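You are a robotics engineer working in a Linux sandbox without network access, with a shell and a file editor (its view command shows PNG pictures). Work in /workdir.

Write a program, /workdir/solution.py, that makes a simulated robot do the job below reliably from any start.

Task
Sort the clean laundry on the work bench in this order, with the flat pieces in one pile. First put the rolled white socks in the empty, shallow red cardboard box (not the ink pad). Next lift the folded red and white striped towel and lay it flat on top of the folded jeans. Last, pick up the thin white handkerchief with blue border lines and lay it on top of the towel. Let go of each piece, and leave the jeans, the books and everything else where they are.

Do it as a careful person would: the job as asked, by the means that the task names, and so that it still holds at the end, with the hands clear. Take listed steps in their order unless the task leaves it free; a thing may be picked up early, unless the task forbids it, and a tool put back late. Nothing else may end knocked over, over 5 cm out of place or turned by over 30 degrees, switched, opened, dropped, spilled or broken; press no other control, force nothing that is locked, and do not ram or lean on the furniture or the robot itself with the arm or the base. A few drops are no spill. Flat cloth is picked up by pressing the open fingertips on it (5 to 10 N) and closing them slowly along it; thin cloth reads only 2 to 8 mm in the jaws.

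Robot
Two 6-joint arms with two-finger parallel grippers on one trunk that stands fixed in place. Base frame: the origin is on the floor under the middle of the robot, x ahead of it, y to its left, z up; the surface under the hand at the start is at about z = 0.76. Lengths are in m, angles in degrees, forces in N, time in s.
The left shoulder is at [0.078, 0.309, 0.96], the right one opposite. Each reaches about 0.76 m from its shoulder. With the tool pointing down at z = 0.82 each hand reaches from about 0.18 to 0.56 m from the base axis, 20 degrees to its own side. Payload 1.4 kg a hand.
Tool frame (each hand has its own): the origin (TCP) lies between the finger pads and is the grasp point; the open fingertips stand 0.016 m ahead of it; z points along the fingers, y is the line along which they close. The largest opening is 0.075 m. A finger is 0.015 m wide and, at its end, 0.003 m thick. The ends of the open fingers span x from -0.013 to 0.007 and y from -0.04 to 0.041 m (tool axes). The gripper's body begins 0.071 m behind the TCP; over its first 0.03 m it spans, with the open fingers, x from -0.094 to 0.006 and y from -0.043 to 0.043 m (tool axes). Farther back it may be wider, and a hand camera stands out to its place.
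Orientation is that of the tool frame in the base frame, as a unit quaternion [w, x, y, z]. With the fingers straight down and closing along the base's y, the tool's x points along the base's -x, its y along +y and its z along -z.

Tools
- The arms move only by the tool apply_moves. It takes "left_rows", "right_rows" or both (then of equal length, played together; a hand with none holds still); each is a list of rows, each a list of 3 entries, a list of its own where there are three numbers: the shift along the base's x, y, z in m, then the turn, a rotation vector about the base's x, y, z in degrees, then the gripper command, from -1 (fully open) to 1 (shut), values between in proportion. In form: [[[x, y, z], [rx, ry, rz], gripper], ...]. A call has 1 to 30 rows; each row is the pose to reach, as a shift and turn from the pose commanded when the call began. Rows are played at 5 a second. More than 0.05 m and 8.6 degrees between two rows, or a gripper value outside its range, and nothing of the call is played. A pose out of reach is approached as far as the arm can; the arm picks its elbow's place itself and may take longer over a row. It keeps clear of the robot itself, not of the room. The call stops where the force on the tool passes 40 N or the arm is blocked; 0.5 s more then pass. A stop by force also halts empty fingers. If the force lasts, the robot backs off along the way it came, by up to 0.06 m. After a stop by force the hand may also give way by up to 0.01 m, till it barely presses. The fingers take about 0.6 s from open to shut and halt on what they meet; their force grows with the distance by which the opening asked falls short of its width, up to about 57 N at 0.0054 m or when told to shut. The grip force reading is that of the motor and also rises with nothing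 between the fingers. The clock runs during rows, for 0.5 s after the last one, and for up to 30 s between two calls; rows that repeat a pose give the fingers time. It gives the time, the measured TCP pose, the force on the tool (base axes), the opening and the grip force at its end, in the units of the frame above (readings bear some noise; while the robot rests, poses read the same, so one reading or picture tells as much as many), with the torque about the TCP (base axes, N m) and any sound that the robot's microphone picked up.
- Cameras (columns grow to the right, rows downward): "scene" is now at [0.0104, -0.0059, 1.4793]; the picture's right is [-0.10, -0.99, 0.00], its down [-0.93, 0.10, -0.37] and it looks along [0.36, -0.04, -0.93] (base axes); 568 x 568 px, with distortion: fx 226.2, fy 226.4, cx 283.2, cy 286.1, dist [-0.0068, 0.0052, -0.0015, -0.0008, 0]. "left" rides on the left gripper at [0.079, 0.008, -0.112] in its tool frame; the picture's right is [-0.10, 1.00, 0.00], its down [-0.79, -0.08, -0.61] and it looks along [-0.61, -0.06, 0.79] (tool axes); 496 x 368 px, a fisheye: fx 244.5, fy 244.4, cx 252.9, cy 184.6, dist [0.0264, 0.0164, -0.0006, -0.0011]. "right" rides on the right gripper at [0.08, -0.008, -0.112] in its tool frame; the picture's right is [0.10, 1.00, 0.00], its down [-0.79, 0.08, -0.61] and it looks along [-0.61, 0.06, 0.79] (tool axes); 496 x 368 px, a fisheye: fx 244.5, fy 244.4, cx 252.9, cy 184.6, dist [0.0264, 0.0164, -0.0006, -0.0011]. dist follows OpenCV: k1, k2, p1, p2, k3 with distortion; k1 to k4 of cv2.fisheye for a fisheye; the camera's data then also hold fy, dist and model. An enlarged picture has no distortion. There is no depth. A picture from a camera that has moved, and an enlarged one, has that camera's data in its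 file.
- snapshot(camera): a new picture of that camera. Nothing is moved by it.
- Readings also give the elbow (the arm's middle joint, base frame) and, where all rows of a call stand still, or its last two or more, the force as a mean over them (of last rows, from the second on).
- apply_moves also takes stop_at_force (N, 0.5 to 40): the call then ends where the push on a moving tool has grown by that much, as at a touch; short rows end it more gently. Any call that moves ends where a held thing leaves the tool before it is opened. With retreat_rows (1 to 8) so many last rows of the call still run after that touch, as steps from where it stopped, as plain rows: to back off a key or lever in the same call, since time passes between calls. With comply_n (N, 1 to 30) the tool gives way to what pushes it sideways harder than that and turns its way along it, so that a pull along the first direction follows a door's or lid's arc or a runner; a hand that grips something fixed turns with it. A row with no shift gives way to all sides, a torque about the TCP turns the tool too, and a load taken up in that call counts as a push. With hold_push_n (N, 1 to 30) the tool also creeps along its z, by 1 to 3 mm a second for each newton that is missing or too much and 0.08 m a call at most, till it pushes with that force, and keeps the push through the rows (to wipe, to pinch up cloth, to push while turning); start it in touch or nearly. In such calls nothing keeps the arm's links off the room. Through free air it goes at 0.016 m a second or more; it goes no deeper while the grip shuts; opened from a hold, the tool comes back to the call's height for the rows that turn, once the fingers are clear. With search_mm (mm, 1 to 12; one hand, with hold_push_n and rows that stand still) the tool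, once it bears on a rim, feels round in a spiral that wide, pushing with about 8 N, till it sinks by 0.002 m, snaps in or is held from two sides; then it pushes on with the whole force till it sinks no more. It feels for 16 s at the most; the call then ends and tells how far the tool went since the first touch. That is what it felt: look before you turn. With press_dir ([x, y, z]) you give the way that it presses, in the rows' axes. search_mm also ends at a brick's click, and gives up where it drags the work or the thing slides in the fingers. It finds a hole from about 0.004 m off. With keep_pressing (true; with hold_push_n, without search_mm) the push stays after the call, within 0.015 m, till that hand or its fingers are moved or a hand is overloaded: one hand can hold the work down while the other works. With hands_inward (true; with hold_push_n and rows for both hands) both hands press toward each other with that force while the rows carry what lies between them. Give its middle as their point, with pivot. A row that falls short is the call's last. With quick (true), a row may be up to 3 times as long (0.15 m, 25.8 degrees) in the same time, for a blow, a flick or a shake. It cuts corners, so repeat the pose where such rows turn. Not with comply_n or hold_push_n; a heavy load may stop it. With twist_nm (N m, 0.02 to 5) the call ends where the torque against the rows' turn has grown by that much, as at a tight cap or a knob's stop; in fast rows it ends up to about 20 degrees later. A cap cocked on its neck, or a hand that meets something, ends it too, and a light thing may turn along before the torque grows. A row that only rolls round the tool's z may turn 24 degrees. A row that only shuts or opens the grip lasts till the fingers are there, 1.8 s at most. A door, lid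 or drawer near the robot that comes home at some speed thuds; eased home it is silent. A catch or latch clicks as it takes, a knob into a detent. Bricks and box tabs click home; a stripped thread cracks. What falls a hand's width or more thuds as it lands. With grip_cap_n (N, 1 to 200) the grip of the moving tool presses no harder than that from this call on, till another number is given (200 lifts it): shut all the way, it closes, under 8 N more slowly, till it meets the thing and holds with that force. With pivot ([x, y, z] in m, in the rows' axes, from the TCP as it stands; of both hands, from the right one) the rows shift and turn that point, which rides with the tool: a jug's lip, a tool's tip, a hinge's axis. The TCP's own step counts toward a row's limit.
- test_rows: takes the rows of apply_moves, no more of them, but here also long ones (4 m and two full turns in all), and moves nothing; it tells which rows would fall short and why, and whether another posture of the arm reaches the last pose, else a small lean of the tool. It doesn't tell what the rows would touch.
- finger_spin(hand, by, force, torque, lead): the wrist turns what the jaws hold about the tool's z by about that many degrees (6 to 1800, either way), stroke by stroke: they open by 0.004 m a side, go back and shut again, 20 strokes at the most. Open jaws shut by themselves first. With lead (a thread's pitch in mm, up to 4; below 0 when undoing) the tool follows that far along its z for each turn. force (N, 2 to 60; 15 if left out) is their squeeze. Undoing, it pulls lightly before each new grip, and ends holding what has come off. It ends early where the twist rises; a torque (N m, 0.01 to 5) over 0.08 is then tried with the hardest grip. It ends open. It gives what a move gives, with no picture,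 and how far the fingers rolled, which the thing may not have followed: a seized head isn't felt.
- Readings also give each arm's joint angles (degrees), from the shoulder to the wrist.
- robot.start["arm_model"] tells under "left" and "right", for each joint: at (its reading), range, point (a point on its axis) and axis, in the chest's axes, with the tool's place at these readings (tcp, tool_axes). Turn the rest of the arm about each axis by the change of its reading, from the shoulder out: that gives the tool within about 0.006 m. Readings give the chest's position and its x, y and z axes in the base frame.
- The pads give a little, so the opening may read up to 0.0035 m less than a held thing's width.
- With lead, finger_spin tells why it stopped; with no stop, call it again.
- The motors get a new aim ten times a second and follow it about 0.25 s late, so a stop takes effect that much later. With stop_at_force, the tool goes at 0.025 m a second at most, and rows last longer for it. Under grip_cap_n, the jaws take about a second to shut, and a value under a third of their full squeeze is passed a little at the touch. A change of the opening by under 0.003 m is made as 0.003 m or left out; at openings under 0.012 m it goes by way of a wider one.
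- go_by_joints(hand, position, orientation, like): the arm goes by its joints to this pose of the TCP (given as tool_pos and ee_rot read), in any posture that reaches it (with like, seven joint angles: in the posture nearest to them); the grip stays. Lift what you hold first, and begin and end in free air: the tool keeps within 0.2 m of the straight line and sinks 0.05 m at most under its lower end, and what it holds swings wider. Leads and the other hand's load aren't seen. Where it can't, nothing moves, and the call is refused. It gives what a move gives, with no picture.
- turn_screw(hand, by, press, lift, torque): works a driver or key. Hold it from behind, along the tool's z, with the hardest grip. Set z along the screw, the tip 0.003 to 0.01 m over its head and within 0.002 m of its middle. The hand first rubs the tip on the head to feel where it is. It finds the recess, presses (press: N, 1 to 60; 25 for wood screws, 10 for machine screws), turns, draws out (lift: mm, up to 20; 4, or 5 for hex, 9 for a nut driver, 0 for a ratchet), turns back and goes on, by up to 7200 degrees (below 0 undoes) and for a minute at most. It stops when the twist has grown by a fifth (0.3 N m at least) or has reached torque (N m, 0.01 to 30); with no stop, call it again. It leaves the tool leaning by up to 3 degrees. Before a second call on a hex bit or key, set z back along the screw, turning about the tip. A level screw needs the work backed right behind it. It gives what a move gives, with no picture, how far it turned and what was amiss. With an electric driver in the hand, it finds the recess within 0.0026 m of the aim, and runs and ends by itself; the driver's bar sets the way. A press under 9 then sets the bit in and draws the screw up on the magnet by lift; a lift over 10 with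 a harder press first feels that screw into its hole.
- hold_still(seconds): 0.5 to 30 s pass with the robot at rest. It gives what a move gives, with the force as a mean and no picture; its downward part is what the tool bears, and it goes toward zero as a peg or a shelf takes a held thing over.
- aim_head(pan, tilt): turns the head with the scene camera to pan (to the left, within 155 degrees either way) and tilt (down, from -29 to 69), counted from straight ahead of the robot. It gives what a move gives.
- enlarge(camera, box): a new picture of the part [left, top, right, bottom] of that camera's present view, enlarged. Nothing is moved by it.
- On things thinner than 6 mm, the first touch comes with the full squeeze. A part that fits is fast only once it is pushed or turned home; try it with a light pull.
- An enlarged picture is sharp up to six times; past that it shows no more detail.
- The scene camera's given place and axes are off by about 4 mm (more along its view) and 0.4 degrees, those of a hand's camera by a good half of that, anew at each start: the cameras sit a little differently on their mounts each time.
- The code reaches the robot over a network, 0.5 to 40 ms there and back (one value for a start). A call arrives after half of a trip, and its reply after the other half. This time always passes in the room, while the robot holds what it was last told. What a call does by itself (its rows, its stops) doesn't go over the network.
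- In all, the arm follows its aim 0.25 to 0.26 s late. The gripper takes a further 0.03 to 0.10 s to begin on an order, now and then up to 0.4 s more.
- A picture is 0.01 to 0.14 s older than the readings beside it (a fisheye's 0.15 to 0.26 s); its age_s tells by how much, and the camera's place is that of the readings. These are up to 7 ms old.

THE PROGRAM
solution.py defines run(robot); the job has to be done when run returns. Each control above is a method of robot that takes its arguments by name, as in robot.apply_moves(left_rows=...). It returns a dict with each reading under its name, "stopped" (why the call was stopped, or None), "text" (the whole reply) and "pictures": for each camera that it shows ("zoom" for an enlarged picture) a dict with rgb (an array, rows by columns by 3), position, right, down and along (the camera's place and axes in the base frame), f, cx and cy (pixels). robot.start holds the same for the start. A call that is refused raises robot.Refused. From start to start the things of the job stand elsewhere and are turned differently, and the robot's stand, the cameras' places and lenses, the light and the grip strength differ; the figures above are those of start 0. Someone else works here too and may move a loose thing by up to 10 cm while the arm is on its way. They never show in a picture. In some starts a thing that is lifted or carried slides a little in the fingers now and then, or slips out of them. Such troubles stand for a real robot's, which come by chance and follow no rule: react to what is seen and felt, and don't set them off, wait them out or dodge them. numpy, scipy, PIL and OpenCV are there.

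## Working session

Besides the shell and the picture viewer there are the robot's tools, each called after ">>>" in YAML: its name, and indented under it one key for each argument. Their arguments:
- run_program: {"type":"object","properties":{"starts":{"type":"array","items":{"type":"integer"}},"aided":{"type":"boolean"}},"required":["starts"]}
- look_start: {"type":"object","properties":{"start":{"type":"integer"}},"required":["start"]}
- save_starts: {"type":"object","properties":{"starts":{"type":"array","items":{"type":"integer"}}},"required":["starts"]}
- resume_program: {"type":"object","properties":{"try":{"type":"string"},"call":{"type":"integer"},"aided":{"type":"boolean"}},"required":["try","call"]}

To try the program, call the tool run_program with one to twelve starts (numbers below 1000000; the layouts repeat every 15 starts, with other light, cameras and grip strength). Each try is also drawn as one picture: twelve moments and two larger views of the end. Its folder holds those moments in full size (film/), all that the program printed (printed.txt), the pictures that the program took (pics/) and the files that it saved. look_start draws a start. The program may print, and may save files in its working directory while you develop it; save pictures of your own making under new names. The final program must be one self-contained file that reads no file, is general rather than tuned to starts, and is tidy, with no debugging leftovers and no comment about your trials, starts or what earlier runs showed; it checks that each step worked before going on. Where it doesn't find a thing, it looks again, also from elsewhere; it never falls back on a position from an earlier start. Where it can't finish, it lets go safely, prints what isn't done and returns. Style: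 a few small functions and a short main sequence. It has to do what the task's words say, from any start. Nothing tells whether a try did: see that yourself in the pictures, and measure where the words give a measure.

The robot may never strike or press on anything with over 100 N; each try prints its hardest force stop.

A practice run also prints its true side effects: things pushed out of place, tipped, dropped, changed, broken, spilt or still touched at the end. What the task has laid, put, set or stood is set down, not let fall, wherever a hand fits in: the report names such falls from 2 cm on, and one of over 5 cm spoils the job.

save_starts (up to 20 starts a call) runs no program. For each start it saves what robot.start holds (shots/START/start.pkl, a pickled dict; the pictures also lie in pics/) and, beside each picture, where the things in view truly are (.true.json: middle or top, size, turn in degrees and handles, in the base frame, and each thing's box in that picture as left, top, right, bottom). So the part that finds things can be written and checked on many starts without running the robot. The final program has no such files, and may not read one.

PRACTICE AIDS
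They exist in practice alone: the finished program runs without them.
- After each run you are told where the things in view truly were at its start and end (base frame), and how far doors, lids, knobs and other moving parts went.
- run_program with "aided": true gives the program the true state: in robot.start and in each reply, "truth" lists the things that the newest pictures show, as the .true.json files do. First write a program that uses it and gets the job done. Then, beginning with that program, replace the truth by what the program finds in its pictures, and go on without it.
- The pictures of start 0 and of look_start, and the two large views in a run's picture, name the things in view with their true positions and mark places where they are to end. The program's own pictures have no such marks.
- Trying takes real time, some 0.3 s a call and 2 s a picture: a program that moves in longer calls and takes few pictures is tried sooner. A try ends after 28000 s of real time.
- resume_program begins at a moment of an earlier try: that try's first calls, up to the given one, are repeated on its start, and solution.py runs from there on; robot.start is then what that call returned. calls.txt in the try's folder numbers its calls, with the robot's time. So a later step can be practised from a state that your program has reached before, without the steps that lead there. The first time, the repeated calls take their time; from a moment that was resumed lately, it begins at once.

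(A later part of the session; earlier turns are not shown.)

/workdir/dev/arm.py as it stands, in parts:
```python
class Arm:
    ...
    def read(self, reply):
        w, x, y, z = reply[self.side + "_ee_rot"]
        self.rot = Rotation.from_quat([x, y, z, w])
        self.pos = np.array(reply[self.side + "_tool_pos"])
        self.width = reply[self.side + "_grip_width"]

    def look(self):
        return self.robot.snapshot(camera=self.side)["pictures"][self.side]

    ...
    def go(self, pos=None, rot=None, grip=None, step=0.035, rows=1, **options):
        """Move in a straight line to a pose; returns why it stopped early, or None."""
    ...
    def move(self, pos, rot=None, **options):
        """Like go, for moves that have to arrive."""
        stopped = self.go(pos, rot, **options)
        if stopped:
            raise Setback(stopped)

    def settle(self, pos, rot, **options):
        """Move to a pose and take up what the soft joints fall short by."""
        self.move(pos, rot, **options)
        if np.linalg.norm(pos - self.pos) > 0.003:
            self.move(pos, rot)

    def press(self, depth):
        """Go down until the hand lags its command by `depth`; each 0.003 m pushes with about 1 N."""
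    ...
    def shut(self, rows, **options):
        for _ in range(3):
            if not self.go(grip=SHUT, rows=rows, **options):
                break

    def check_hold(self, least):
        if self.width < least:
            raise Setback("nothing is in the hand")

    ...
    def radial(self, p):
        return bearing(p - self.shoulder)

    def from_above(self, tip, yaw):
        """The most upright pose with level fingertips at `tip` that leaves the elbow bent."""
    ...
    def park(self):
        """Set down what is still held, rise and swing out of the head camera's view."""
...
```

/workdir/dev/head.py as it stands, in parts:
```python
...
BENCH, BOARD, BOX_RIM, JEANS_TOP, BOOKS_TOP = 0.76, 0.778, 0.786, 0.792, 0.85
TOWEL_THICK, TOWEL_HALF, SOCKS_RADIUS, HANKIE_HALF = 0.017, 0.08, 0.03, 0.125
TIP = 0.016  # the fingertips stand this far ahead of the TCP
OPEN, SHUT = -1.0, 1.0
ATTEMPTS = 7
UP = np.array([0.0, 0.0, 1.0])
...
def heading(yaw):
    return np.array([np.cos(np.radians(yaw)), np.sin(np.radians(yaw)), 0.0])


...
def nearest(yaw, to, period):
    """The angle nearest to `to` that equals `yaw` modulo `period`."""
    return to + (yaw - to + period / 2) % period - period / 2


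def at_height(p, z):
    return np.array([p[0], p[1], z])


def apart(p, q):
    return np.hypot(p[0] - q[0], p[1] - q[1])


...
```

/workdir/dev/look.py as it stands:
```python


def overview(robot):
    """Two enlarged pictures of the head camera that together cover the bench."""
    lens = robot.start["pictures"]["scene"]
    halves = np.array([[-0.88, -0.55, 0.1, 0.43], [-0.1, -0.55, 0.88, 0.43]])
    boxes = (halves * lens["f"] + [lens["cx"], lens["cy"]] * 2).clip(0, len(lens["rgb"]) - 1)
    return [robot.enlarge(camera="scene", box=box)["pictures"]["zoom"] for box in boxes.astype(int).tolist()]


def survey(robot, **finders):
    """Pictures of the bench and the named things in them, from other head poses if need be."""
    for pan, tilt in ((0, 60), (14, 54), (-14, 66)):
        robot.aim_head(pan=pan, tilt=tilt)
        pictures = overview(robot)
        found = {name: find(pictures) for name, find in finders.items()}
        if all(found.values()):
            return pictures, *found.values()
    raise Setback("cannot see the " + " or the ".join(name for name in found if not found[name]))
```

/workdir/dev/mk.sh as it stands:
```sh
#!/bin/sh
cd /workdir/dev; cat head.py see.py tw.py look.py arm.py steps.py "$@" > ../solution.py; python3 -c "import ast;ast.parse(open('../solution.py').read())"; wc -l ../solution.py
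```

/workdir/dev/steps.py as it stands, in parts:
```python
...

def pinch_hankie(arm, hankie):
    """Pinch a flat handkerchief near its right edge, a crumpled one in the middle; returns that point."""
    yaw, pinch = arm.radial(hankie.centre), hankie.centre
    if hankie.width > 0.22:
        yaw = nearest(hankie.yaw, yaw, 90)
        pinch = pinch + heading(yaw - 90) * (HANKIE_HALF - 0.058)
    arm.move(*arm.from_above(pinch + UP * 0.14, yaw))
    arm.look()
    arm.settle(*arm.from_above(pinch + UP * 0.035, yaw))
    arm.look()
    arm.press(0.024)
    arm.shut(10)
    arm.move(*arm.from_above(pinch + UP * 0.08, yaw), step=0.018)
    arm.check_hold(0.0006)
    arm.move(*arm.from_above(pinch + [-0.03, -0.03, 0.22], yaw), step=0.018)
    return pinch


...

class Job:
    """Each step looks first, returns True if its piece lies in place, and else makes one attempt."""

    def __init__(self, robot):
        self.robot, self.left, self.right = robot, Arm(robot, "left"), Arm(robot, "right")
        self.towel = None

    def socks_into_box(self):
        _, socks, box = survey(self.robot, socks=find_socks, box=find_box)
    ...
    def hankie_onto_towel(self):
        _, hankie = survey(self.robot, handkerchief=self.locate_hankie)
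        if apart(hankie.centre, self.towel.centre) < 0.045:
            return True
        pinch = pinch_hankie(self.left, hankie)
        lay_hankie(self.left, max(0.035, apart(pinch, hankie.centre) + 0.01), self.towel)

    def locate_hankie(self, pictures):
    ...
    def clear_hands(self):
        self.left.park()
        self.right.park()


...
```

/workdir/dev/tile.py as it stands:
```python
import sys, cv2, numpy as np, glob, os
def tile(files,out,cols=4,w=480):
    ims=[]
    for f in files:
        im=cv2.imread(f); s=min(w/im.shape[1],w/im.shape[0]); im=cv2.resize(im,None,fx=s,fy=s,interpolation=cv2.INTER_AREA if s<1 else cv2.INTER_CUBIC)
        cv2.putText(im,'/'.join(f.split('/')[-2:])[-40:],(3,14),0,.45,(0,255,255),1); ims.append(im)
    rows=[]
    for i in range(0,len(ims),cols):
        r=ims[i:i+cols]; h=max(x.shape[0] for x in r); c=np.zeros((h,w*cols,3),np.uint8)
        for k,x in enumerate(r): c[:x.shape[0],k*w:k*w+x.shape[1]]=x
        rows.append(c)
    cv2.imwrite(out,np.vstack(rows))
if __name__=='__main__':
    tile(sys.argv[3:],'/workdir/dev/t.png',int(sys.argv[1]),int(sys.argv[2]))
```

View /workdir/dev/t.png

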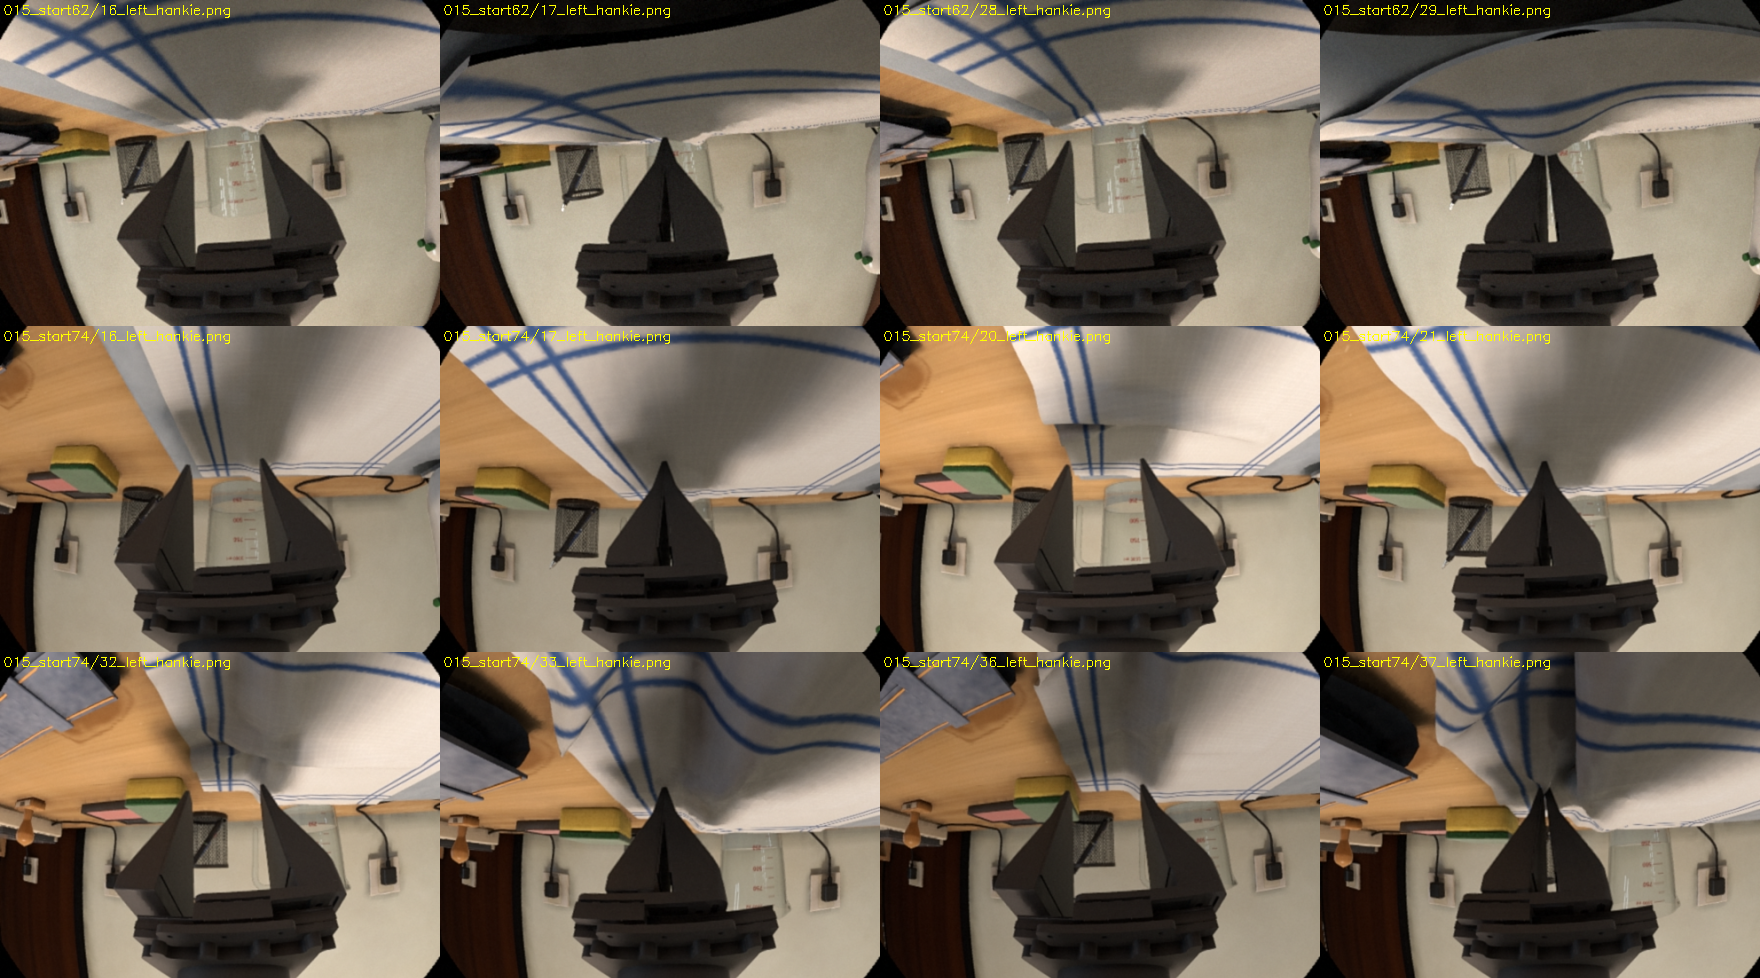

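```bash
cd /workdir/runs; grep -v "pic " 015_start72/log.txt | cut -c1-170 | head -48; echo; sed -n 1,200p 015_start74/calls.txt | cut -c1-110 | sed -n 40,62p; echo; cut -c1-110 015_start62/calls.txt | sed -n 44,64p
```

```text
t=1.7 l n=6 d=[-0.025  0.019  0.035] g=-1.0 -> [0.219 0.5   1.017] F[1.9, -0.1, -1.0] w=0.075 q[-50, -3, 0, 98, 74, 87, -15]
t=4.2 r n=10 d=[-0.047 -0.441  0.034] g=-1.0 -> [ 0.217 -0.5    1.02 ] F[-1.7, 3.5, -3.9] w=0.075 q[-51, -4, 0, 98, 74, 86, -15]
      TRUE 01_zoom_socks rolled socks [0.333, 0.416, 0.79] 129.0 0 
      TRUE 01_zoom_socks red box [0.29, 0.216, 0.764] -77.0  
      TRUE 01_zoom_socks folded tea towel [0.38, -0.333, 0.858] -89.0 0 
      TRUE 01_zoom_socks folded jeans [0.416, -0.024, 0.776] -89.0 0 
      TRUE 01_zoom_socks handkerchief [0.568, 0.292, 0.779]   1.0
    find_socks (array([0.324, 0.414, 0.79 ]), 129, 0.094, 0.067)
    find_box (array([0.279, 0.211, 0.786]), 13, 0.173, 0.113)
t=8.6 l n=13 d=[ 0.105 -0.085 -0.097] g=-1.0 -> [0.325 0.414 0.927] F[-3.1, -0.8, 0.1] w=0.075 q[-16, 7, 0, 108, 62, 88, -65]
t=9.3 l n=1 d=[-0.001  0.    -0.007] g=-1.0 -> [0.325 0.414 0.919] F[-3.9, 0.1, 0.2] w=0.075 q[-15, 8, 0, 109, 62, 90, -66]
    find_socks (array([0.337, 0.418, 0.79 ]), 131, 0.1, 0.058)
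t=10.3 l n=2 d=[ 0.012  0.004 -0.059] g=-1.0 -> [0.339 0.419 0.86 ] F[0.3, 0.2, 2.4] w=0.075 q[-15, 16, 0, 114, 49, 90, -65]
      TRUE 04_left_socks rolled socks [0.317, 0.41, 0.79] 136.0 3 
    find_socks (array([0.339, 0.419, 0.79 ]), 131, 0.101, 0.057)
t=11.9 l n=5 d=[ 0.   -0.   -0.07] g=-1.0 -> [0.34  0.419 0.789] F[-0.4, 0.3, 1.5] w=0.075 q[-15, 25, 0, 120, 34, 90, -64]
t=16.0 l n=6 d=[0. 0. 0.] g=1.0 -> [0.338 0.419 0.788] F[-0.3, -0.3, 1.8] w=0.0002 q[-15, 25, 0, 120, 34, 90, -64]
t=17.7 l n=6 d=[-0.018 -0.008  0.192] g=1.0 -> [0.315 0.411 0.973] F[0.2, 0.9, -2.0] w=0.0002 q[-15, 6, 0, 99, 76, 90, -64]
t=20.8 l n=13 d=[-0.095  0.089  0.047] g=-1.0 -> [0.222 0.497 1.021] F[0.5, -0.5, -2.0] w=0.075 q[-49, -3, 0, 98, 74, 87, -14]
      TRUE 05_zoom_socks rolled socks [0.216, 0.366, 0.79] 135.0 0 
    find_socks (array([0.208, 0.366, 0.79 ]), 135, 0.091, 0.059)
    find_box (array([0.279, 0.211, 0.786]), 13, 0.173, 0.113)
t=25.0 l n=12 d=[-0.013 -0.132 -0.101] g=-1.0 -> [0.21  0.369 0.925] F[3.1, 1.5, 2.0] w=0.075 q[-12, -18, 0, 132, 65, 88, -56]
t=25.9 l n=1 d=[-0.002 -0.003 -0.005] g=-1.0 -> [0.208 0.364 0.92 ] F[3.3, 1.9, 1.7] w=0.075 q[-10, -18, 0, 134, 64, 90, -56]
    find_socks (array([0.221, 0.368, 0.79 ]), 135, 0.1, 0.059)
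t=26.8 l n=2 d=[ 0.012  0.003 -0.06 ] g=-1.0 -> [0.223 0.367 0.864] F[1.2, 0.4, 2.9] w=0.075 q[-10, -11, 0, 141, 48, 89, -55]
t=27.6 l n=1 d=[-0.002  0.    -0.004] g=-1.0 -> [0.22  0.367 0.859] F[0.7, -0.4, 1.0] w=0.075 q[-10, -9, 0, 142, 48, 89, -55]
    find_socks (array([0.221, 0.367, 0.79 ]), 137, 0.104, 0.058)
t=29.1 l n=5 d=[ 0.001 -0.    -0.069] g=-1.0 -> [0.222 0.367 0.79 ] F[0.5, 1.1, 1.9] w=0.075 q[-10, 3, 0, 150, 26, 90, -53]
t=32.0 l n=6 d=[0. 0. 0.] g=1.0 -> [0.221 0.367 0.79 ] F[2.7, 2.6, 0.4] w=0.0445 q[-10, 3, 0, 150, 26, 90, -53]
t=33.1 l n=3 d=[0.    0.    0.055] g=1.0 -> [0.217 0.367 0.839] F[-0.6, -0.7, -3.0] w=0.0401 q[-10, -7, 0, 145, 42, 90, -53]
t=35.5 l n=9 d=[ 0.062 -0.156 -0.001] g=1.0 -> [0.28  0.213 0.841] F[-3.3, 1.1, -0.6] w=0.04 q[16, 9, 0, 128, 42, 90, 29]
t=36.2 l n=1 d=[-0.001 -0.002 -0.003] g=1.0 -> [0.28  0.211 0.839] F[-3.5, 1.4, 1.1] w=0.04 q[16, 9, 0, 128, 42, 90, 30]
      TRUE 09_zoom_socks rolled socks [0.276, 0.212, 0.838] -168.0 2 
    find_box (array([0.279, 0.211, 0.786]), 13, 0.173, 0.113)
t=37.6 l n=4 d=[-0.001 -0.    -0.047] g=1.0 -> [0.28  0.209 0.795] F[0.0, -0.2, 2.9] w=0.04 q[17, 16, 0, 132, 30, 90, 30]
t=38.3 l n=1 d=[-0.002  0.001 -0.003] g=1.0 -> [0.28  0.209 0.795] F[-0.8, 0.5, 4.8] w=0.0401 q[17, 16, 0, 132, 30, 89, 30]
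t=40.5 l n=5 d=[0. 0. 0.] g=-0.9 -> [0.28  0.209 0.795] F[-1.0, 0.3, 0.8] w=0.071 q[17, 16, 0, 132, 31, 90, 30]
t=41.8 l n=4 d=[0.  0.  0.1] g=-0.9 -> [0.275 0.212 0.883] F[-0.6, 1.0, -1.0] w=0.071 q[16, 5, 0, 122, 54, 89, 30]
t=42.9 l n=3 d=[-0.018  0.008  0.097] g=-0.9 -> [0.257 0.22  0.98 ] F[-0.1, -0.3, -2.0] w=0.071 q[16, -3, 0, 108, 76, 89, 29]
t=44.9 l n=7 d=[-0.037  0.28   0.04 ] g=-1.0 -> [0.219 0.497 1.022] F[-2.0, -3.1, -2.4] w=0.074 q[-50, -5, 0, 98, 74, 86, -15]
      TRUE 11_zoom_socks rolled socks [0.276, 0.21, 0.794] -170.0 0 
    find_socks (array([0.27 , 0.212, 0.79 ]), 10, 0.104, 0.059)
    find_box (array([0.279, 0.21 , 0.786]), 13, 0.173, 0.113)
    find_towel (array([ 0.37 , -0.328,  0.858]), 1, 0.161, 0.159)
    find_jeans (array([ 0.401, -0.026,  0.792]), 178, 0.336, 0.252)
t=51.7 l n=19 d=[ 0.201 -0.447 -0.022] g=-1.0 -> [0.419 0.057 0.999] F[-4.2, 3.2, 0.2] w=0.074 q[35, -6, 0, 131, -9, 81, -49]
t=54.2 l n=10 d=[-0.061 -0.265 -0.036] g=0.6 -> [ 0.361 -0.209  0.968] F[-3.4, 5.4, 1.5] w=0.015 q[56, 31, 0, 110, -36, 66, -96]

40 46.4 s apply_moves
41 46.4 s test_rows
42 49.3 s apply_moves
43 50.2 s apply_moves
44 51.0 s apply_moves
45 53.7 s apply_moves
46 55.2 s apply_moves
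47 57.1 s apply_moves
48 59.9 s apply_moves
49 64.1 s apply_moves
50 65.1 s aim_head
51 65.1 s enlarge
52 65.1 s enlarge
53 66.3 s aim_head
54 66.3 s enlarge
55 66.4 s enlarge
56 70.5 s apply_moves
57 71.8 s apply_moves
58 71.8 s snapshot
59 73.3 s apply_moves
60 74.7 s apply_moves
61 75.6 s apply_moves
62 78.7 s apply_moves

44 57.7 s apply_moves
45 59.5 s apply_moves
46 61.5 s apply_moves
47 63.2 s apply_moves
48 65.6 s apply_moves
49 66.6 s aim_head
50 66.6 s enlarge
51 66.7 s enlarge
52 68.0 s aim_head
53 68.0 s enlarge
54 68.0 s enlarge
55 72.5 s apply_moves
56 73.9 s apply_moves
57 74.6 s apply_moves
58 74.6 s snapshot
59 76.2 s apply_moves
60 76.9 s apply_moves
61 77.9 s apply_moves
62 85.8 s apply_moves
63 85.8 s snapshot
64 87.2 s apply_moves
```

```bash
cd /workdir/dev; cp steps.py steps_old.py; python3 - <<'E'
s=open('steps.py').read()
a=s.index('def pinch_hankie'); b=s.index('class Job')
s=s[:a]+'''def pinch(arm, tip, yaw):
    """Press the open fingertips on cloth and shut them slowly."""
    arm.move(*arm.from_above(at_height(tip, 0.92), yaw))
    arm.settle(*arm.from_above(tip + UP * 0.035, yaw))
    arm.press(0.024)
    arm.shut(10)


def carry_cloth(arm, tips, yaw):
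    for tip in tips:
        arm.check_hold(CLOTH_GRIP)
        arm.move(*arm.from_above(tip, yaw), step=0.018)


def pick_hankie(arm, hankie):
    """Lift a flat handkerchief near its right edge, a crumpled one by the middle; returns the grip's offset."""
    yaw, tip = arm.radial(hankie.centre), hankie.centre
    if hankie.width > 0.2:
        yaw = nearest(hankie.yaw, yaw, 90)
        tip = tip + heading(yaw - 90) * 0.067
        tip = tip - heading(yaw) * np.clip(apart(tip, arm.shoulder) - STEEP_REACH, 0, 0.06)
    pinch(arm, tip, yaw)
    carry_cloth(arm, [tip + UP * 0.08, tip + [-0.03, -0.03, 0.22]], yaw)
    return apart(tip, hankie.centre)


def lay_hankie(arm, offset, towel):
    """Lower the hanging cloth while drawing it across the towel, so that it spreads behind the hand."""
    yaw = arm.radial(towel.centre)
    end = towel.centre + heading(yaw) * 0.012 + heading(yaw - 90) * (offset + 0.012)
    path = ((0.3, 0.21), (0.22, 0.12), (0.13, 0.05), (0, 0.025))
    carry_cloth(arm, [end - heading(yaw - 90) * behind + UP * height for behind, height in path], yaw)
    arm.go(grip=OPEN, rows=5)
    arm.move(*arm.from_above(end + UP * 0.15, yaw), step=0.02)


def centre_hankie(arm, hankie, towel):
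    """Draw a handkerchief that lies partly on the towel to its middle."""
    yaw = arm.radial(towel.centre)
    pinch(arm, hankie.centre, yaw)
    end = towel.centre + 0.2 * (towel.centre - hankie.centre)
    carry_cloth(arm, [hankie.centre + UP * 0.03, end + UP * 0.03], yaw)
    arm.go(grip=OPEN, rows=5)
    arm.move(*arm.from_above(end + UP * 0.15, yaw), step=0.02)


'''+s[b:]
s=s.replace('''        pinch = pinch_hankie(self.left, hankie)
        lay_hankie(self.left, max(0.035, apart(pinch, hankie.centre) + 0.01), self.towel)
''','''        if apart(hankie.centre, self.towel.centre) < 0.12:
            centre_hankie(self.left, hankie, self.towel)
        else:
            lay_hankie(self.left, pick_hankie(self.left, hankie), self.towel)
''')
open('steps.py','w').write(s)
h=open('head.py').read()
h=h.replace("TOWEL_THICK, TOWEL_HALF, SOCKS_RADIUS, HANKIE_HALF = 0.017, 0.08, 0.03, 0.125","TOWEL_THICK, TOWEL_HALF, SOCKS_RADIUS = 0.017, 0.08, 0.03")
h=h.replace("OPEN, SHUT =","CLOTH_GRIP = 0.0006  # shut jaws that read less than this are empty\nSTEEP_REACH = 0.66  # farther from the shoulder the hand leans so far that its camera meets the bench\nOPEN, SHUT =")
open('head.py','w').write(h)
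E
cat > x2.py <<'E'


_shut=Arm.shut
def shut2(s,rows,**k):
    if rows==10: s.robot.tag='hankie'; s.look()
    _shut(s,rows,**k)
    if rows==10: s.look(); s.robot.tag=''
Arm.shut=shut2
E
sh mk.sh x2.py spy.py
```

```text
562 ../solution.py
```

>>> resume_program:
  try: "015_start74"
  call: 49
  aided: true

```text
start 74: the program ran to its end; ended at 145 s after 57 calls; force stops 0; side effects: none; picture: runs/016_start74/film.png
truly, at the start (base frame, m): rolled socks middle [0.444, 0.427, 0.79], turned -163.0 degrees; red box top [0.337, 0.19, 0.764], turned 134.0 degrees; folded tea towel middle [0.422, -0.402, 0.858], turned -92.0 degrees; folded jeans middle [0.379, -0.117, 0.776], turned -91.0 degrees; handkerchief middle [0.642, 0.213, 0.779], its own corners [[0.522, 0.342, 0.779], [0.515, 0.094, 0.78], [0.763, 0.089, 0.779], [0.771, 0.331, 0.781]], 100% lying open; book middle [0.433, -0.393, 0.835], turned -92.0 degrees; book middle [0.433, -0.393, 0.805], turned -92.0 degrees; book middle [0.433, -0.393, 0.775], turned -92.0 degrees; red card box middle [0.337, 0.19, 0.773], turned 134.0 degrees; right bench drawer middle [0.422, -0.378, 0.645], slid to 0.0 (shut 0.0, open 0.32)
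truly, at the end (base frame, m): rolled socks middle [0.335, 0.185, 0.794], turned -131.0 degrees; folded tea towel middle [0.387, -0.126, 0.8], turned -85.0 degrees; folded jeans middle [0.379, -0.117, 0.776], turned -91.0 degrees; handkerchief middle [0.381, -0.121, 0.812], its own corners [[0.379, 0.01, 0.792], [0.378, -0.084, 0.808], [0.454, -0.138, 0.809], [0.5, -0.139, 0.803]], 45% lying open; recipe card middle [0.279, -0.607, 0.761], turned -92.0 degrees; book middle [0.433, -0.394, 0.835], turned -92.0 degrees; book middle [0.433, -0.393, 0.805], turned -92.0 degrees; recipe card middle [0.384, -0.612, 0.761], turned -92.0 degrees; book middle [0.433, -0.393, 0.775], turned -92.0 degrees; cassette middle [0.522, -0.547, 0.764], turned -102.0 degrees; red card box middle [0.337, 0.19, 0.773], turned 134.0 degrees; cassette middle [0.512, -0.677, 0.764], turned -84.0 degrees; right bench drawer middle [0.422, -0.378, 0.645], slid to 0.0 (shut 0.0, open 0.32)
truly, parts that move: right bench drawer slides from 0 (shut) to 320 (open) mm: 0 at the start, 0 to 0 on the way, 0 at the end; iron heat dial turns from 0 (shut) to 270 (open) degrees: 0 at the start, 0 to 0 on the way, 0 at the end; left bench drawer slides from 0 (shut) to 320 (open) mm: 0 at the start, 0 to 0 on the way, 0 at the end; disc player play key slides from 0 (shut) to 2 (open) mm: -0 at the start, -0 to -0 on the way, -0 at the end; disc player open catch slides from 0 (shut) to 6 (open) mm: -0 at the start, -0 to -0 on the way, -0 at the end; disc player skip key slides from 0 (shut) to 2 (open) mm: -0 at the start, -0 to -0 on the way, -0 at the end
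Attempt given up: nothing is in the hand
Attempt given up: nothing is in the hand
The laundry is sorted.
```

>>> resume_program:
  try: "015_start62"
  call: 48
  aided: true

```text
start 62: the program ran to its end; ended at 105 s after 31 calls; force stops 0; side effects: none; picture: runs/017_start62/film.png
truly, at the start (base frame, m): rolled socks middle [0.428, 0.284, 0.79], turned -115.0 degrees; red box top [0.414, 0.122, 0.764], turned -7.0 degrees; folded tea towel middle [0.494, -0.467, 0.858], turned -91.0 degrees; folded jeans middle [0.533, -0.17, 0.776], turned -96.0 degrees; handkerchief middle [0.705, 0.15, 0.779], its own corners [[0.583, 0.278, 0.779], [0.58, 0.029, 0.78], [0.828, 0.028, 0.779], [0.832, 0.27, 0.781]], 100% lying open; red card box middle [0.414, 0.122, 0.773], turned -7.0 degrees; book middle [0.505, -0.459, 0.835], turned -91.0 degrees; book middle [0.505, -0.459, 0.805], turned -91.0 degrees; book middle [0.505, -0.459, 0.775], turned -91.0 degrees
truly, at the end (base frame, m): rolled socks middle [0.407, 0.131, 0.795], turned 82.0 degrees; folded tea towel middle [0.546, -0.177, 0.8], turned -110.0 degrees; folded jeans middle [0.532, -0.17, 0.776], turned -96.0 degrees; handkerchief middle [0.556, -0.166, 0.811], its own corners [[0.583, -0.039, 0.792], [0.506, -0.137, 0.808], [0.57, -0.154, 0.81], [0.667, -0.126, 0.809]], 53% lying open; book middle [0.504, -0.459, 0.835], turned -91.0 degrees; recipe card middle [0.354, -0.675, 0.761], turned -91.0 degrees; book middle [0.505, -0.459, 0.805], turned -91.0 degrees; book middle [0.505, -0.459, 0.775], turned -91.0 degrees; recipe card middle [0.459, -0.678, 0.761], turned -91.0 degrees
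truly, parts that move: left bench drawer slides from 0 (shut) to 320 (open) mm: 0 at the start, 0 to 0 on the way, 0 at the end; iron heat dial turns from 0 (shut) to 270 (open) degrees: 0 at the start, 0 to 0 on the way, 0 at the end; right bench drawer slides from 0 (shut) to 320 (open) mm: 0 at the start, 0 to 0 on the way, 0 at the end; disc player open catch slides from 0 (shut) to 6 (open) mm: -0 at the start, -0 to -0 on the way, -0 at the end
The laundry is sorted.
```

```bash
cd /workdir/runs; grep -v "zoom" 016_start74/log.txt | cut -c1-150 | sed -n '/find_hankie/,$p' | head -50; grep TRUE 016_start74/log.txt | grep handk; python3 ../dev/tile.py 4 440 016_start74/*_left_hankie.png 017_start62/*_left_hankie.png
```

```text
    find_hankie (array([0.619, 0.203, 0.809]), 178, 0.248, 0.241)
    find_hankie (array([0.647, 0.212, 0.778]), 178, 0.26, 0.252)
t=71.7 l n=16 d=[ 0.414 -0.351 -0.088] g=-1.0 -> [0.632 0.148 0.939] F[-10.4, 3.9, -3.6] w=0.0727 q[16, 52, 0, 43, 46, 98, 12]
t=73.0 l n=4 d=[ 0.003 -0.002 -0.112] g=-1.0 -> [0.639 0.146 0.828] F[-1.7, 0.1, 1.6] w=0.0727 q[16, 63, 0, 46, 37, 97, 11]
t=73.7 l n=1 d=[-0.004 -0.    -0.002] g=-1.0 -> [0.635 0.145 0.821] F[2.1, -1.1, 0.3] w=0.0727 q[16, 63, 0, 48, 36, 97, 11]
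t=75.2 l n=5 d=[ 0.     0.    -0.024] g=-1.0 -> [0.635 0.145 0.803] F[-0.7, 0.2, 2.0] w=0.0727 q[16, 63, 0, 51, 32, 97, 11]
t=76.5 l n=4 d=[ 0.     0.    -0.018] g=-1.0 -> [0.64  0.144 0.796] F[-0.5, -0.7, 3.2] w=0.0727 q[16, 64, 0, 52, 30, 97, 11]
t=77.5 l n=2 d=[ 0.     0.    -0.007] g=-1.0 -> [0.642 0.144 0.795] F[-1.1, 0.4, 7.0] w=0.0727 q[16, 64, 0, 52, 29, 97, 11]
   pic 07_left_hankie
      TRUE 07_left_hankie handkerchief [0.645, 0.212, 0.779]   1.0
t=80.3 l n=10 d=[0. 0. 0.] g=1.0 -> [0.644 0.145 0.794] F[-0.9, 0.3, 3.1] w=0.0 q[16, 64, 0, 52, 28, 98, 11]
   pic 08_left_hankie
      TRUE 08_left_hankie handkerchief [0.649, 0.181, 0.779]   1.0
t=82.1 l n=6 d=[-0.019  0.005  0.186] g=1.0 -> [0.618 0.154 0.973] F[-2.0, 1.8, 2.1] w=0.0 q[16, 60, 0, 18, 67, 97, 11]
t=85.0 l n=12 d=[-0.398  0.346  0.047] g=-1.0 -> [0.214 0.494 1.001] F[-1.6, -4.0, -3.1] w=0.075 q[-50, -5, 0, 103, 71, 87, -15]
    find_hankie (array([0.625, 0.172, 0.809]), 179, 0.243, 0.241)
    find_hankie (array([0.652, 0.181, 0.778]), 180, 0.254, 0.252)
t=90.2 l n=17 d=[ 0.427 -0.38  -0.069] g=-1.0 -> [0.641 0.118 0.938] F[-12.1, 4.8, -2.1] w=0.075 q[19, 53, 0, 44, 40, 102, 15]
t=91.6 l n=4 d=[ 0.001 -0.004 -0.112] g=-1.0 -> [0.644 0.116 0.827] F[-11.2, 4.7, -0.3] w=0.075 q[19, 64, 0, 44, 35, 102, 15]
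t=93.1 l n=5 d=[ 0.     0.    -0.024] g=-1.0 -> [0.647 0.114 0.807] F[5.8, -1.6, 2.1] w=0.075 q[19, 66, 0, 45, 32, 102, 15]
t=94.4 l n=4 d=[ 0.    0.   -0.02] g=-1.0 -> [0.649 0.113 0.796] F[-6.6, 2.2, 3.9] w=0.075 q[19, 67, 0, 47, 29, 102, 15]
t=95.3 l n=2 d=[ 0.     0.    -0.011] g=-1.0 -> [0.654 0.112 0.795] F[-1.5, 0.7, 5.7] w=0.075 q[19, 67, 0, 47, 27, 102, 15]
   pic 11_left_hankie
      TRUE 11_left_hankie handkerchief [0.653, 0.179, 0.779]   1.0
t=103.7 l n=10 d=[0. 0. 0.] g=1.0 -> [0.658 0.113 0.793] F[2.0, 0.0, 4.4] w=0.0 q[19, 67, 0, 48, 25, 103, 15]
   pic 12_left_hankie
      TRUE 12_left_hankie handkerchief [0.66, 0.147, 0.777]   0.98
t=105.4 l n=6 d=[-0.019  0.006  0.187] g=1.0 -> [0.628 0.123 0.963] F[2.4, 0.1, -0.3] w=0.0 q[19, 62, 0, 19, 62, 102, 15]
t=108.5 l n=13 d=[-0.408  0.377  0.057] g=-1.0 -> [0.215 0.495 1.008] F[-2.3, -4.4, -4.4] w=0.075 q[-50, -5, 0, 102, 72, 87, -15]
    find_hankie (array([0.63 , 0.141, 0.809]), 180, 0.246, 0.236)
    find_hankie (array([0.658, 0.147, 0.778]), 180, 0.258, 0.248)
t=113.9 l n=18 d=[ 0.431 -0.415 -0.077] g=-1.0 -> [0.65  0.082 0.936] F[-12.6, 6.3, -2.6] w=0.075 q[23, 56, 0, 41, 37, 106, 16]
t=115.5 l n=4 d=[-0.003 -0.002 -0.111] g=-1.0 -> [0.646 0.081 0.825] F[-14.0, 5.7, 0.5] w=0.075 q[23, 65, 0, 45, 30, 105, 17]
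t=117.0 l n=5 d=[ 0.     0.    -0.024] g=-1.0 -> [0.647 0.08  0.805] F[-4.4, 0.9, 2.4] w=0.075 q[23, 66, 0, 47, 27, 105, 17]
t=118.3 l n=4 d=[ 0.    0.   -0.02] g=-1.0 -> [0.651 0.078 0.796] F[-1.9, 0.9, 3.8] w=0.075 q[23, 67, 0, 48, 24, 105, 17]
t=119.3 l n=2 d=[ 0.     0.    -0.009] g=-1.0 -> [0.654 0.078 0.795] F[-11.1, 3.7, 6.2] w=0.075 q[23, 68, 0, 48, 22, 105, 17]
   pic 15_left_hankie
      TRUE 15_left_hankie handkerchief [0.659, 0.145, 0.777]   0.97
t=123.1 l n=10 d=[0. 0. 0.] g=1.0 -> [0.657 0.077 0.794] F[-5.2, 2.5, 4.3] w=0.0014 q[23, 68, 0, 48, 21, 106, 17]
   pic 16_left_hankie
      TRUE 16_left_hankie handkerchief [0.664, 0.125, 0.777]   0.9
t=124.6 l n=5 d=[-0.01   0.003  0.076] g=1.0 -> [0.633 0.086 0.829] F[7.7, -2.9, -2.5] w=0.0014 q[23, 62, 0, 48, 32, 105, 17]
t=127.3 l n=11 d=[-0.018 -0.036  0.179] g=1.0 -> [0.618 0.047 1.018] F[-1.0, 0.8, -0.9] w=0.0014 q[28, 54, 0, 27, 51, 110, 19]
t=129.4 l n=8 d=[-0.06  -0.041  0.004] g=1.0 -> [0.556 0.006 1.033] F[-10.1, 4.3, -4.3] w=0.0014 q[26, 45, 0, 38, 53, 72, -18]
t=131.7 l n=8 d=[-0.061 -0.051 -0.098] g=1.0 -> [ 0.497 -0.044  0.932] F[-11.2, 8.6, -3.2] w=0.0014 q[36, 52, 0, 42, 56, 81, -14]
t=133.6 l n=7 d=[-0.072 -0.057 -0.067] g=1.0 -> [ 0.425 -0.1    0.868] F[-3.0, 4.2, -0.8] w=0.0014 q[47, 57, 0, 44, 56, 87, -5]
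t=135.7 l n=8 d=[-0.105 -0.078 -0.028] g=1.0 -> [ 0.322 -0.174  0.838] F[-6.1, 13.1, 0.5] w=0.0014 q[61, 59, 0, 47, 52, 93, 8]
t=138.2 l n=5 d=[0. 0. 0.] g=-1.0 -> [ 0.321 -0.179  0.837] F[2.2, -2.5, 0.5] w=0.075 q[61, 60, 0, 45, 53, 93, 8]
t=140.1 l n=7 d=[-0.002  0.002  0.127] g=-1.0 -> [ 0.318 -0.176  0.951] F[-2.6, 7.5, -3.9] w=0.075 q[62, 48, 0, 44, 59, 94, 8]
t=143.9 l n=16 d=[-0.098  0.676  0.07 ] g=-1.0 -> [0.218 0.496 1.03 ] F[-0.2, -1.8, -1.7] w=0.075 q[-50, -6, 0, 97, 75, 86, -15]
      TRUE 01_zoom_socks handkerchief [0.642, 0.213, 0.779]   1.0
      TRUE 07_left_hankie handkerchief [0.645, 0.212, 0.779]   1.0
      TRUE 08_left_hankie handkerchief [0.649, 0.181, 0.779]   1.0
      TRUE 11_left_hankie handkerchief [0.653, 0.179, 0.779]   1.0
      TRUE 12_left_hankie handkerchief [0.66, 0.147, 0.777]   0.98
      TRUE 13_zoom_towel handkerchief [0.657, 0.146, 0.777]   0.98
      TRUE 15_left_hankie handkerchief [0.659, 0.145, 0.777]   0.97
      TRUE 16_left_hankie handkerchief [0.664, 0.125, 0.777]   0.9
      TRUE 17_zoom_towel handkerchief [0.381, -0.121, 0.812]   0.45
```

View /workdir/dev/t.png

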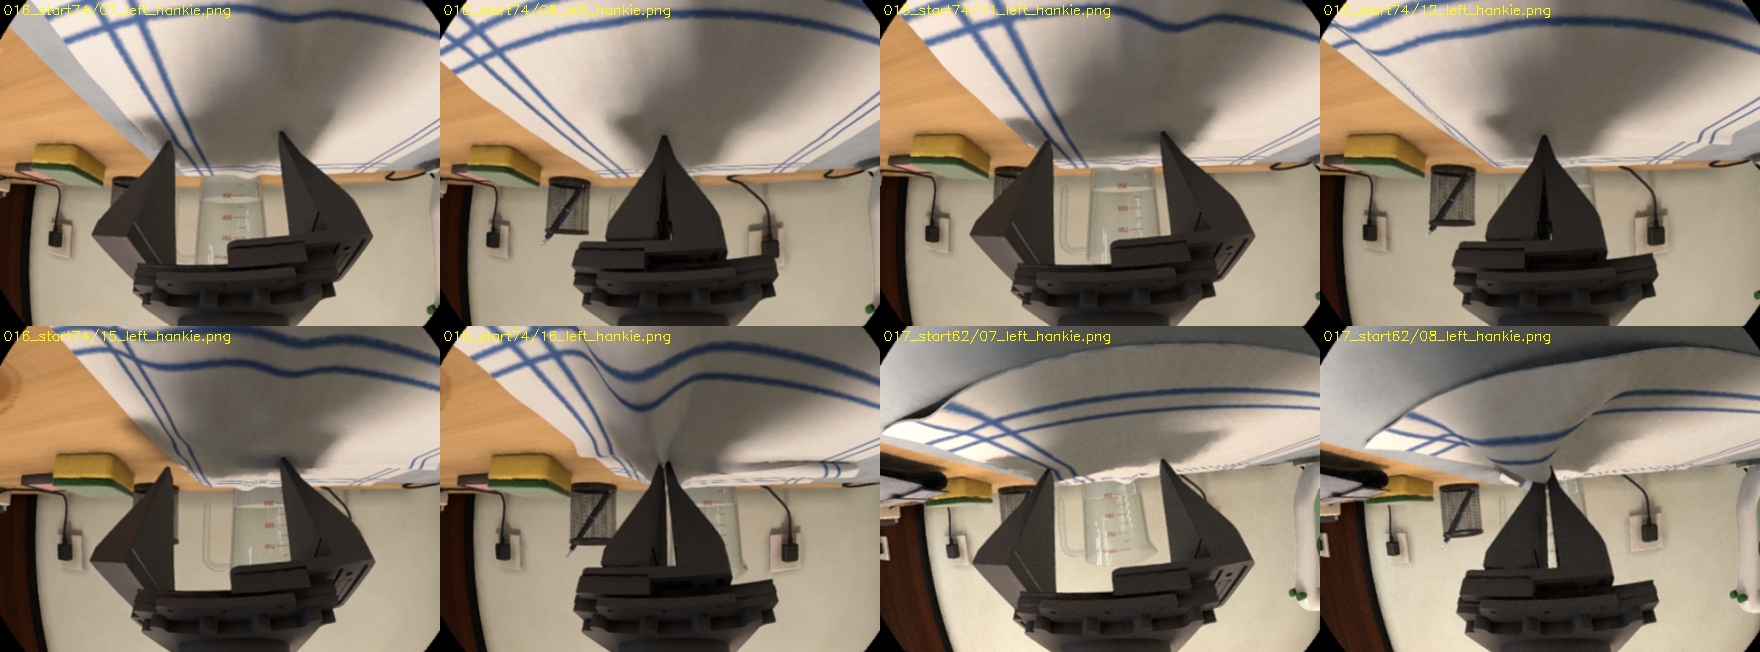

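```bash
cd /workdir/dev; cat > x3.py <<'E'


def run(robot):
    job=Job(robot); arm=job.left
    def truth(cam='left'):
        r=robot.snapshot(camera=cam)
        return next((t for t in r['truth'] if t['name']=='handkerchief'),None), r['pictures'][cam]
    job.clear_hands(); robot.aim_head(pan=0,tilt=60)
    t,_=truth('scene')
    out=[]
    for i,(lean,g) in enumerate([(8,-1),(-4,-1),(4,-1),(8,-.25),(0,-.25),(4,-.25),(-4,-.25)]):
        c=np.array(t['centre']); c[2]=BOARD
        tip=c+[0,-(0.067 if g==-1 else 0.078),0]
        tip = tip - heading(0) * np.clip(apart(tip, arm.shoulder) - STEEP_REACH, 0, 0.06)
        p,r=arm.from_above(tip+UP*.035,0); r=Rotation.from_rotvec([lean,0,0],degrees=True)*r
        if i==0: arm.move(*arm.from_above(tip+UP*.14,0))
        arm.settle(p,r,grip=g)
        arm.press(0.027)
        h=robot.hold_still(seconds=.5); z0=arm.pos[2]
        arm.shut(10); w=arm.width
        t2,_=truth(); t2=t2 or t
        out.append(f"L{lean} g{g}: w={w*1e3:.1f} was{t['lies_open']} dy={(t2['centre'][1]-c[1])*1e3:.0f} tx={h['left_wrist_torque'][0]} fz={h['left_ft_force'][2]} dz={(arm.pos[2]-z0)*1e3:.1f}")
        arm.go(grip=g,rows=6)
        arm.go(arm.pos+UP*.06)
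        t=truth()[0] or t
    open('out.txt','w').write('\n'.join(out)+'\n')
    arm.park()
E
sh mk.sh x3.py
```

```text
537 ../solution.py
```

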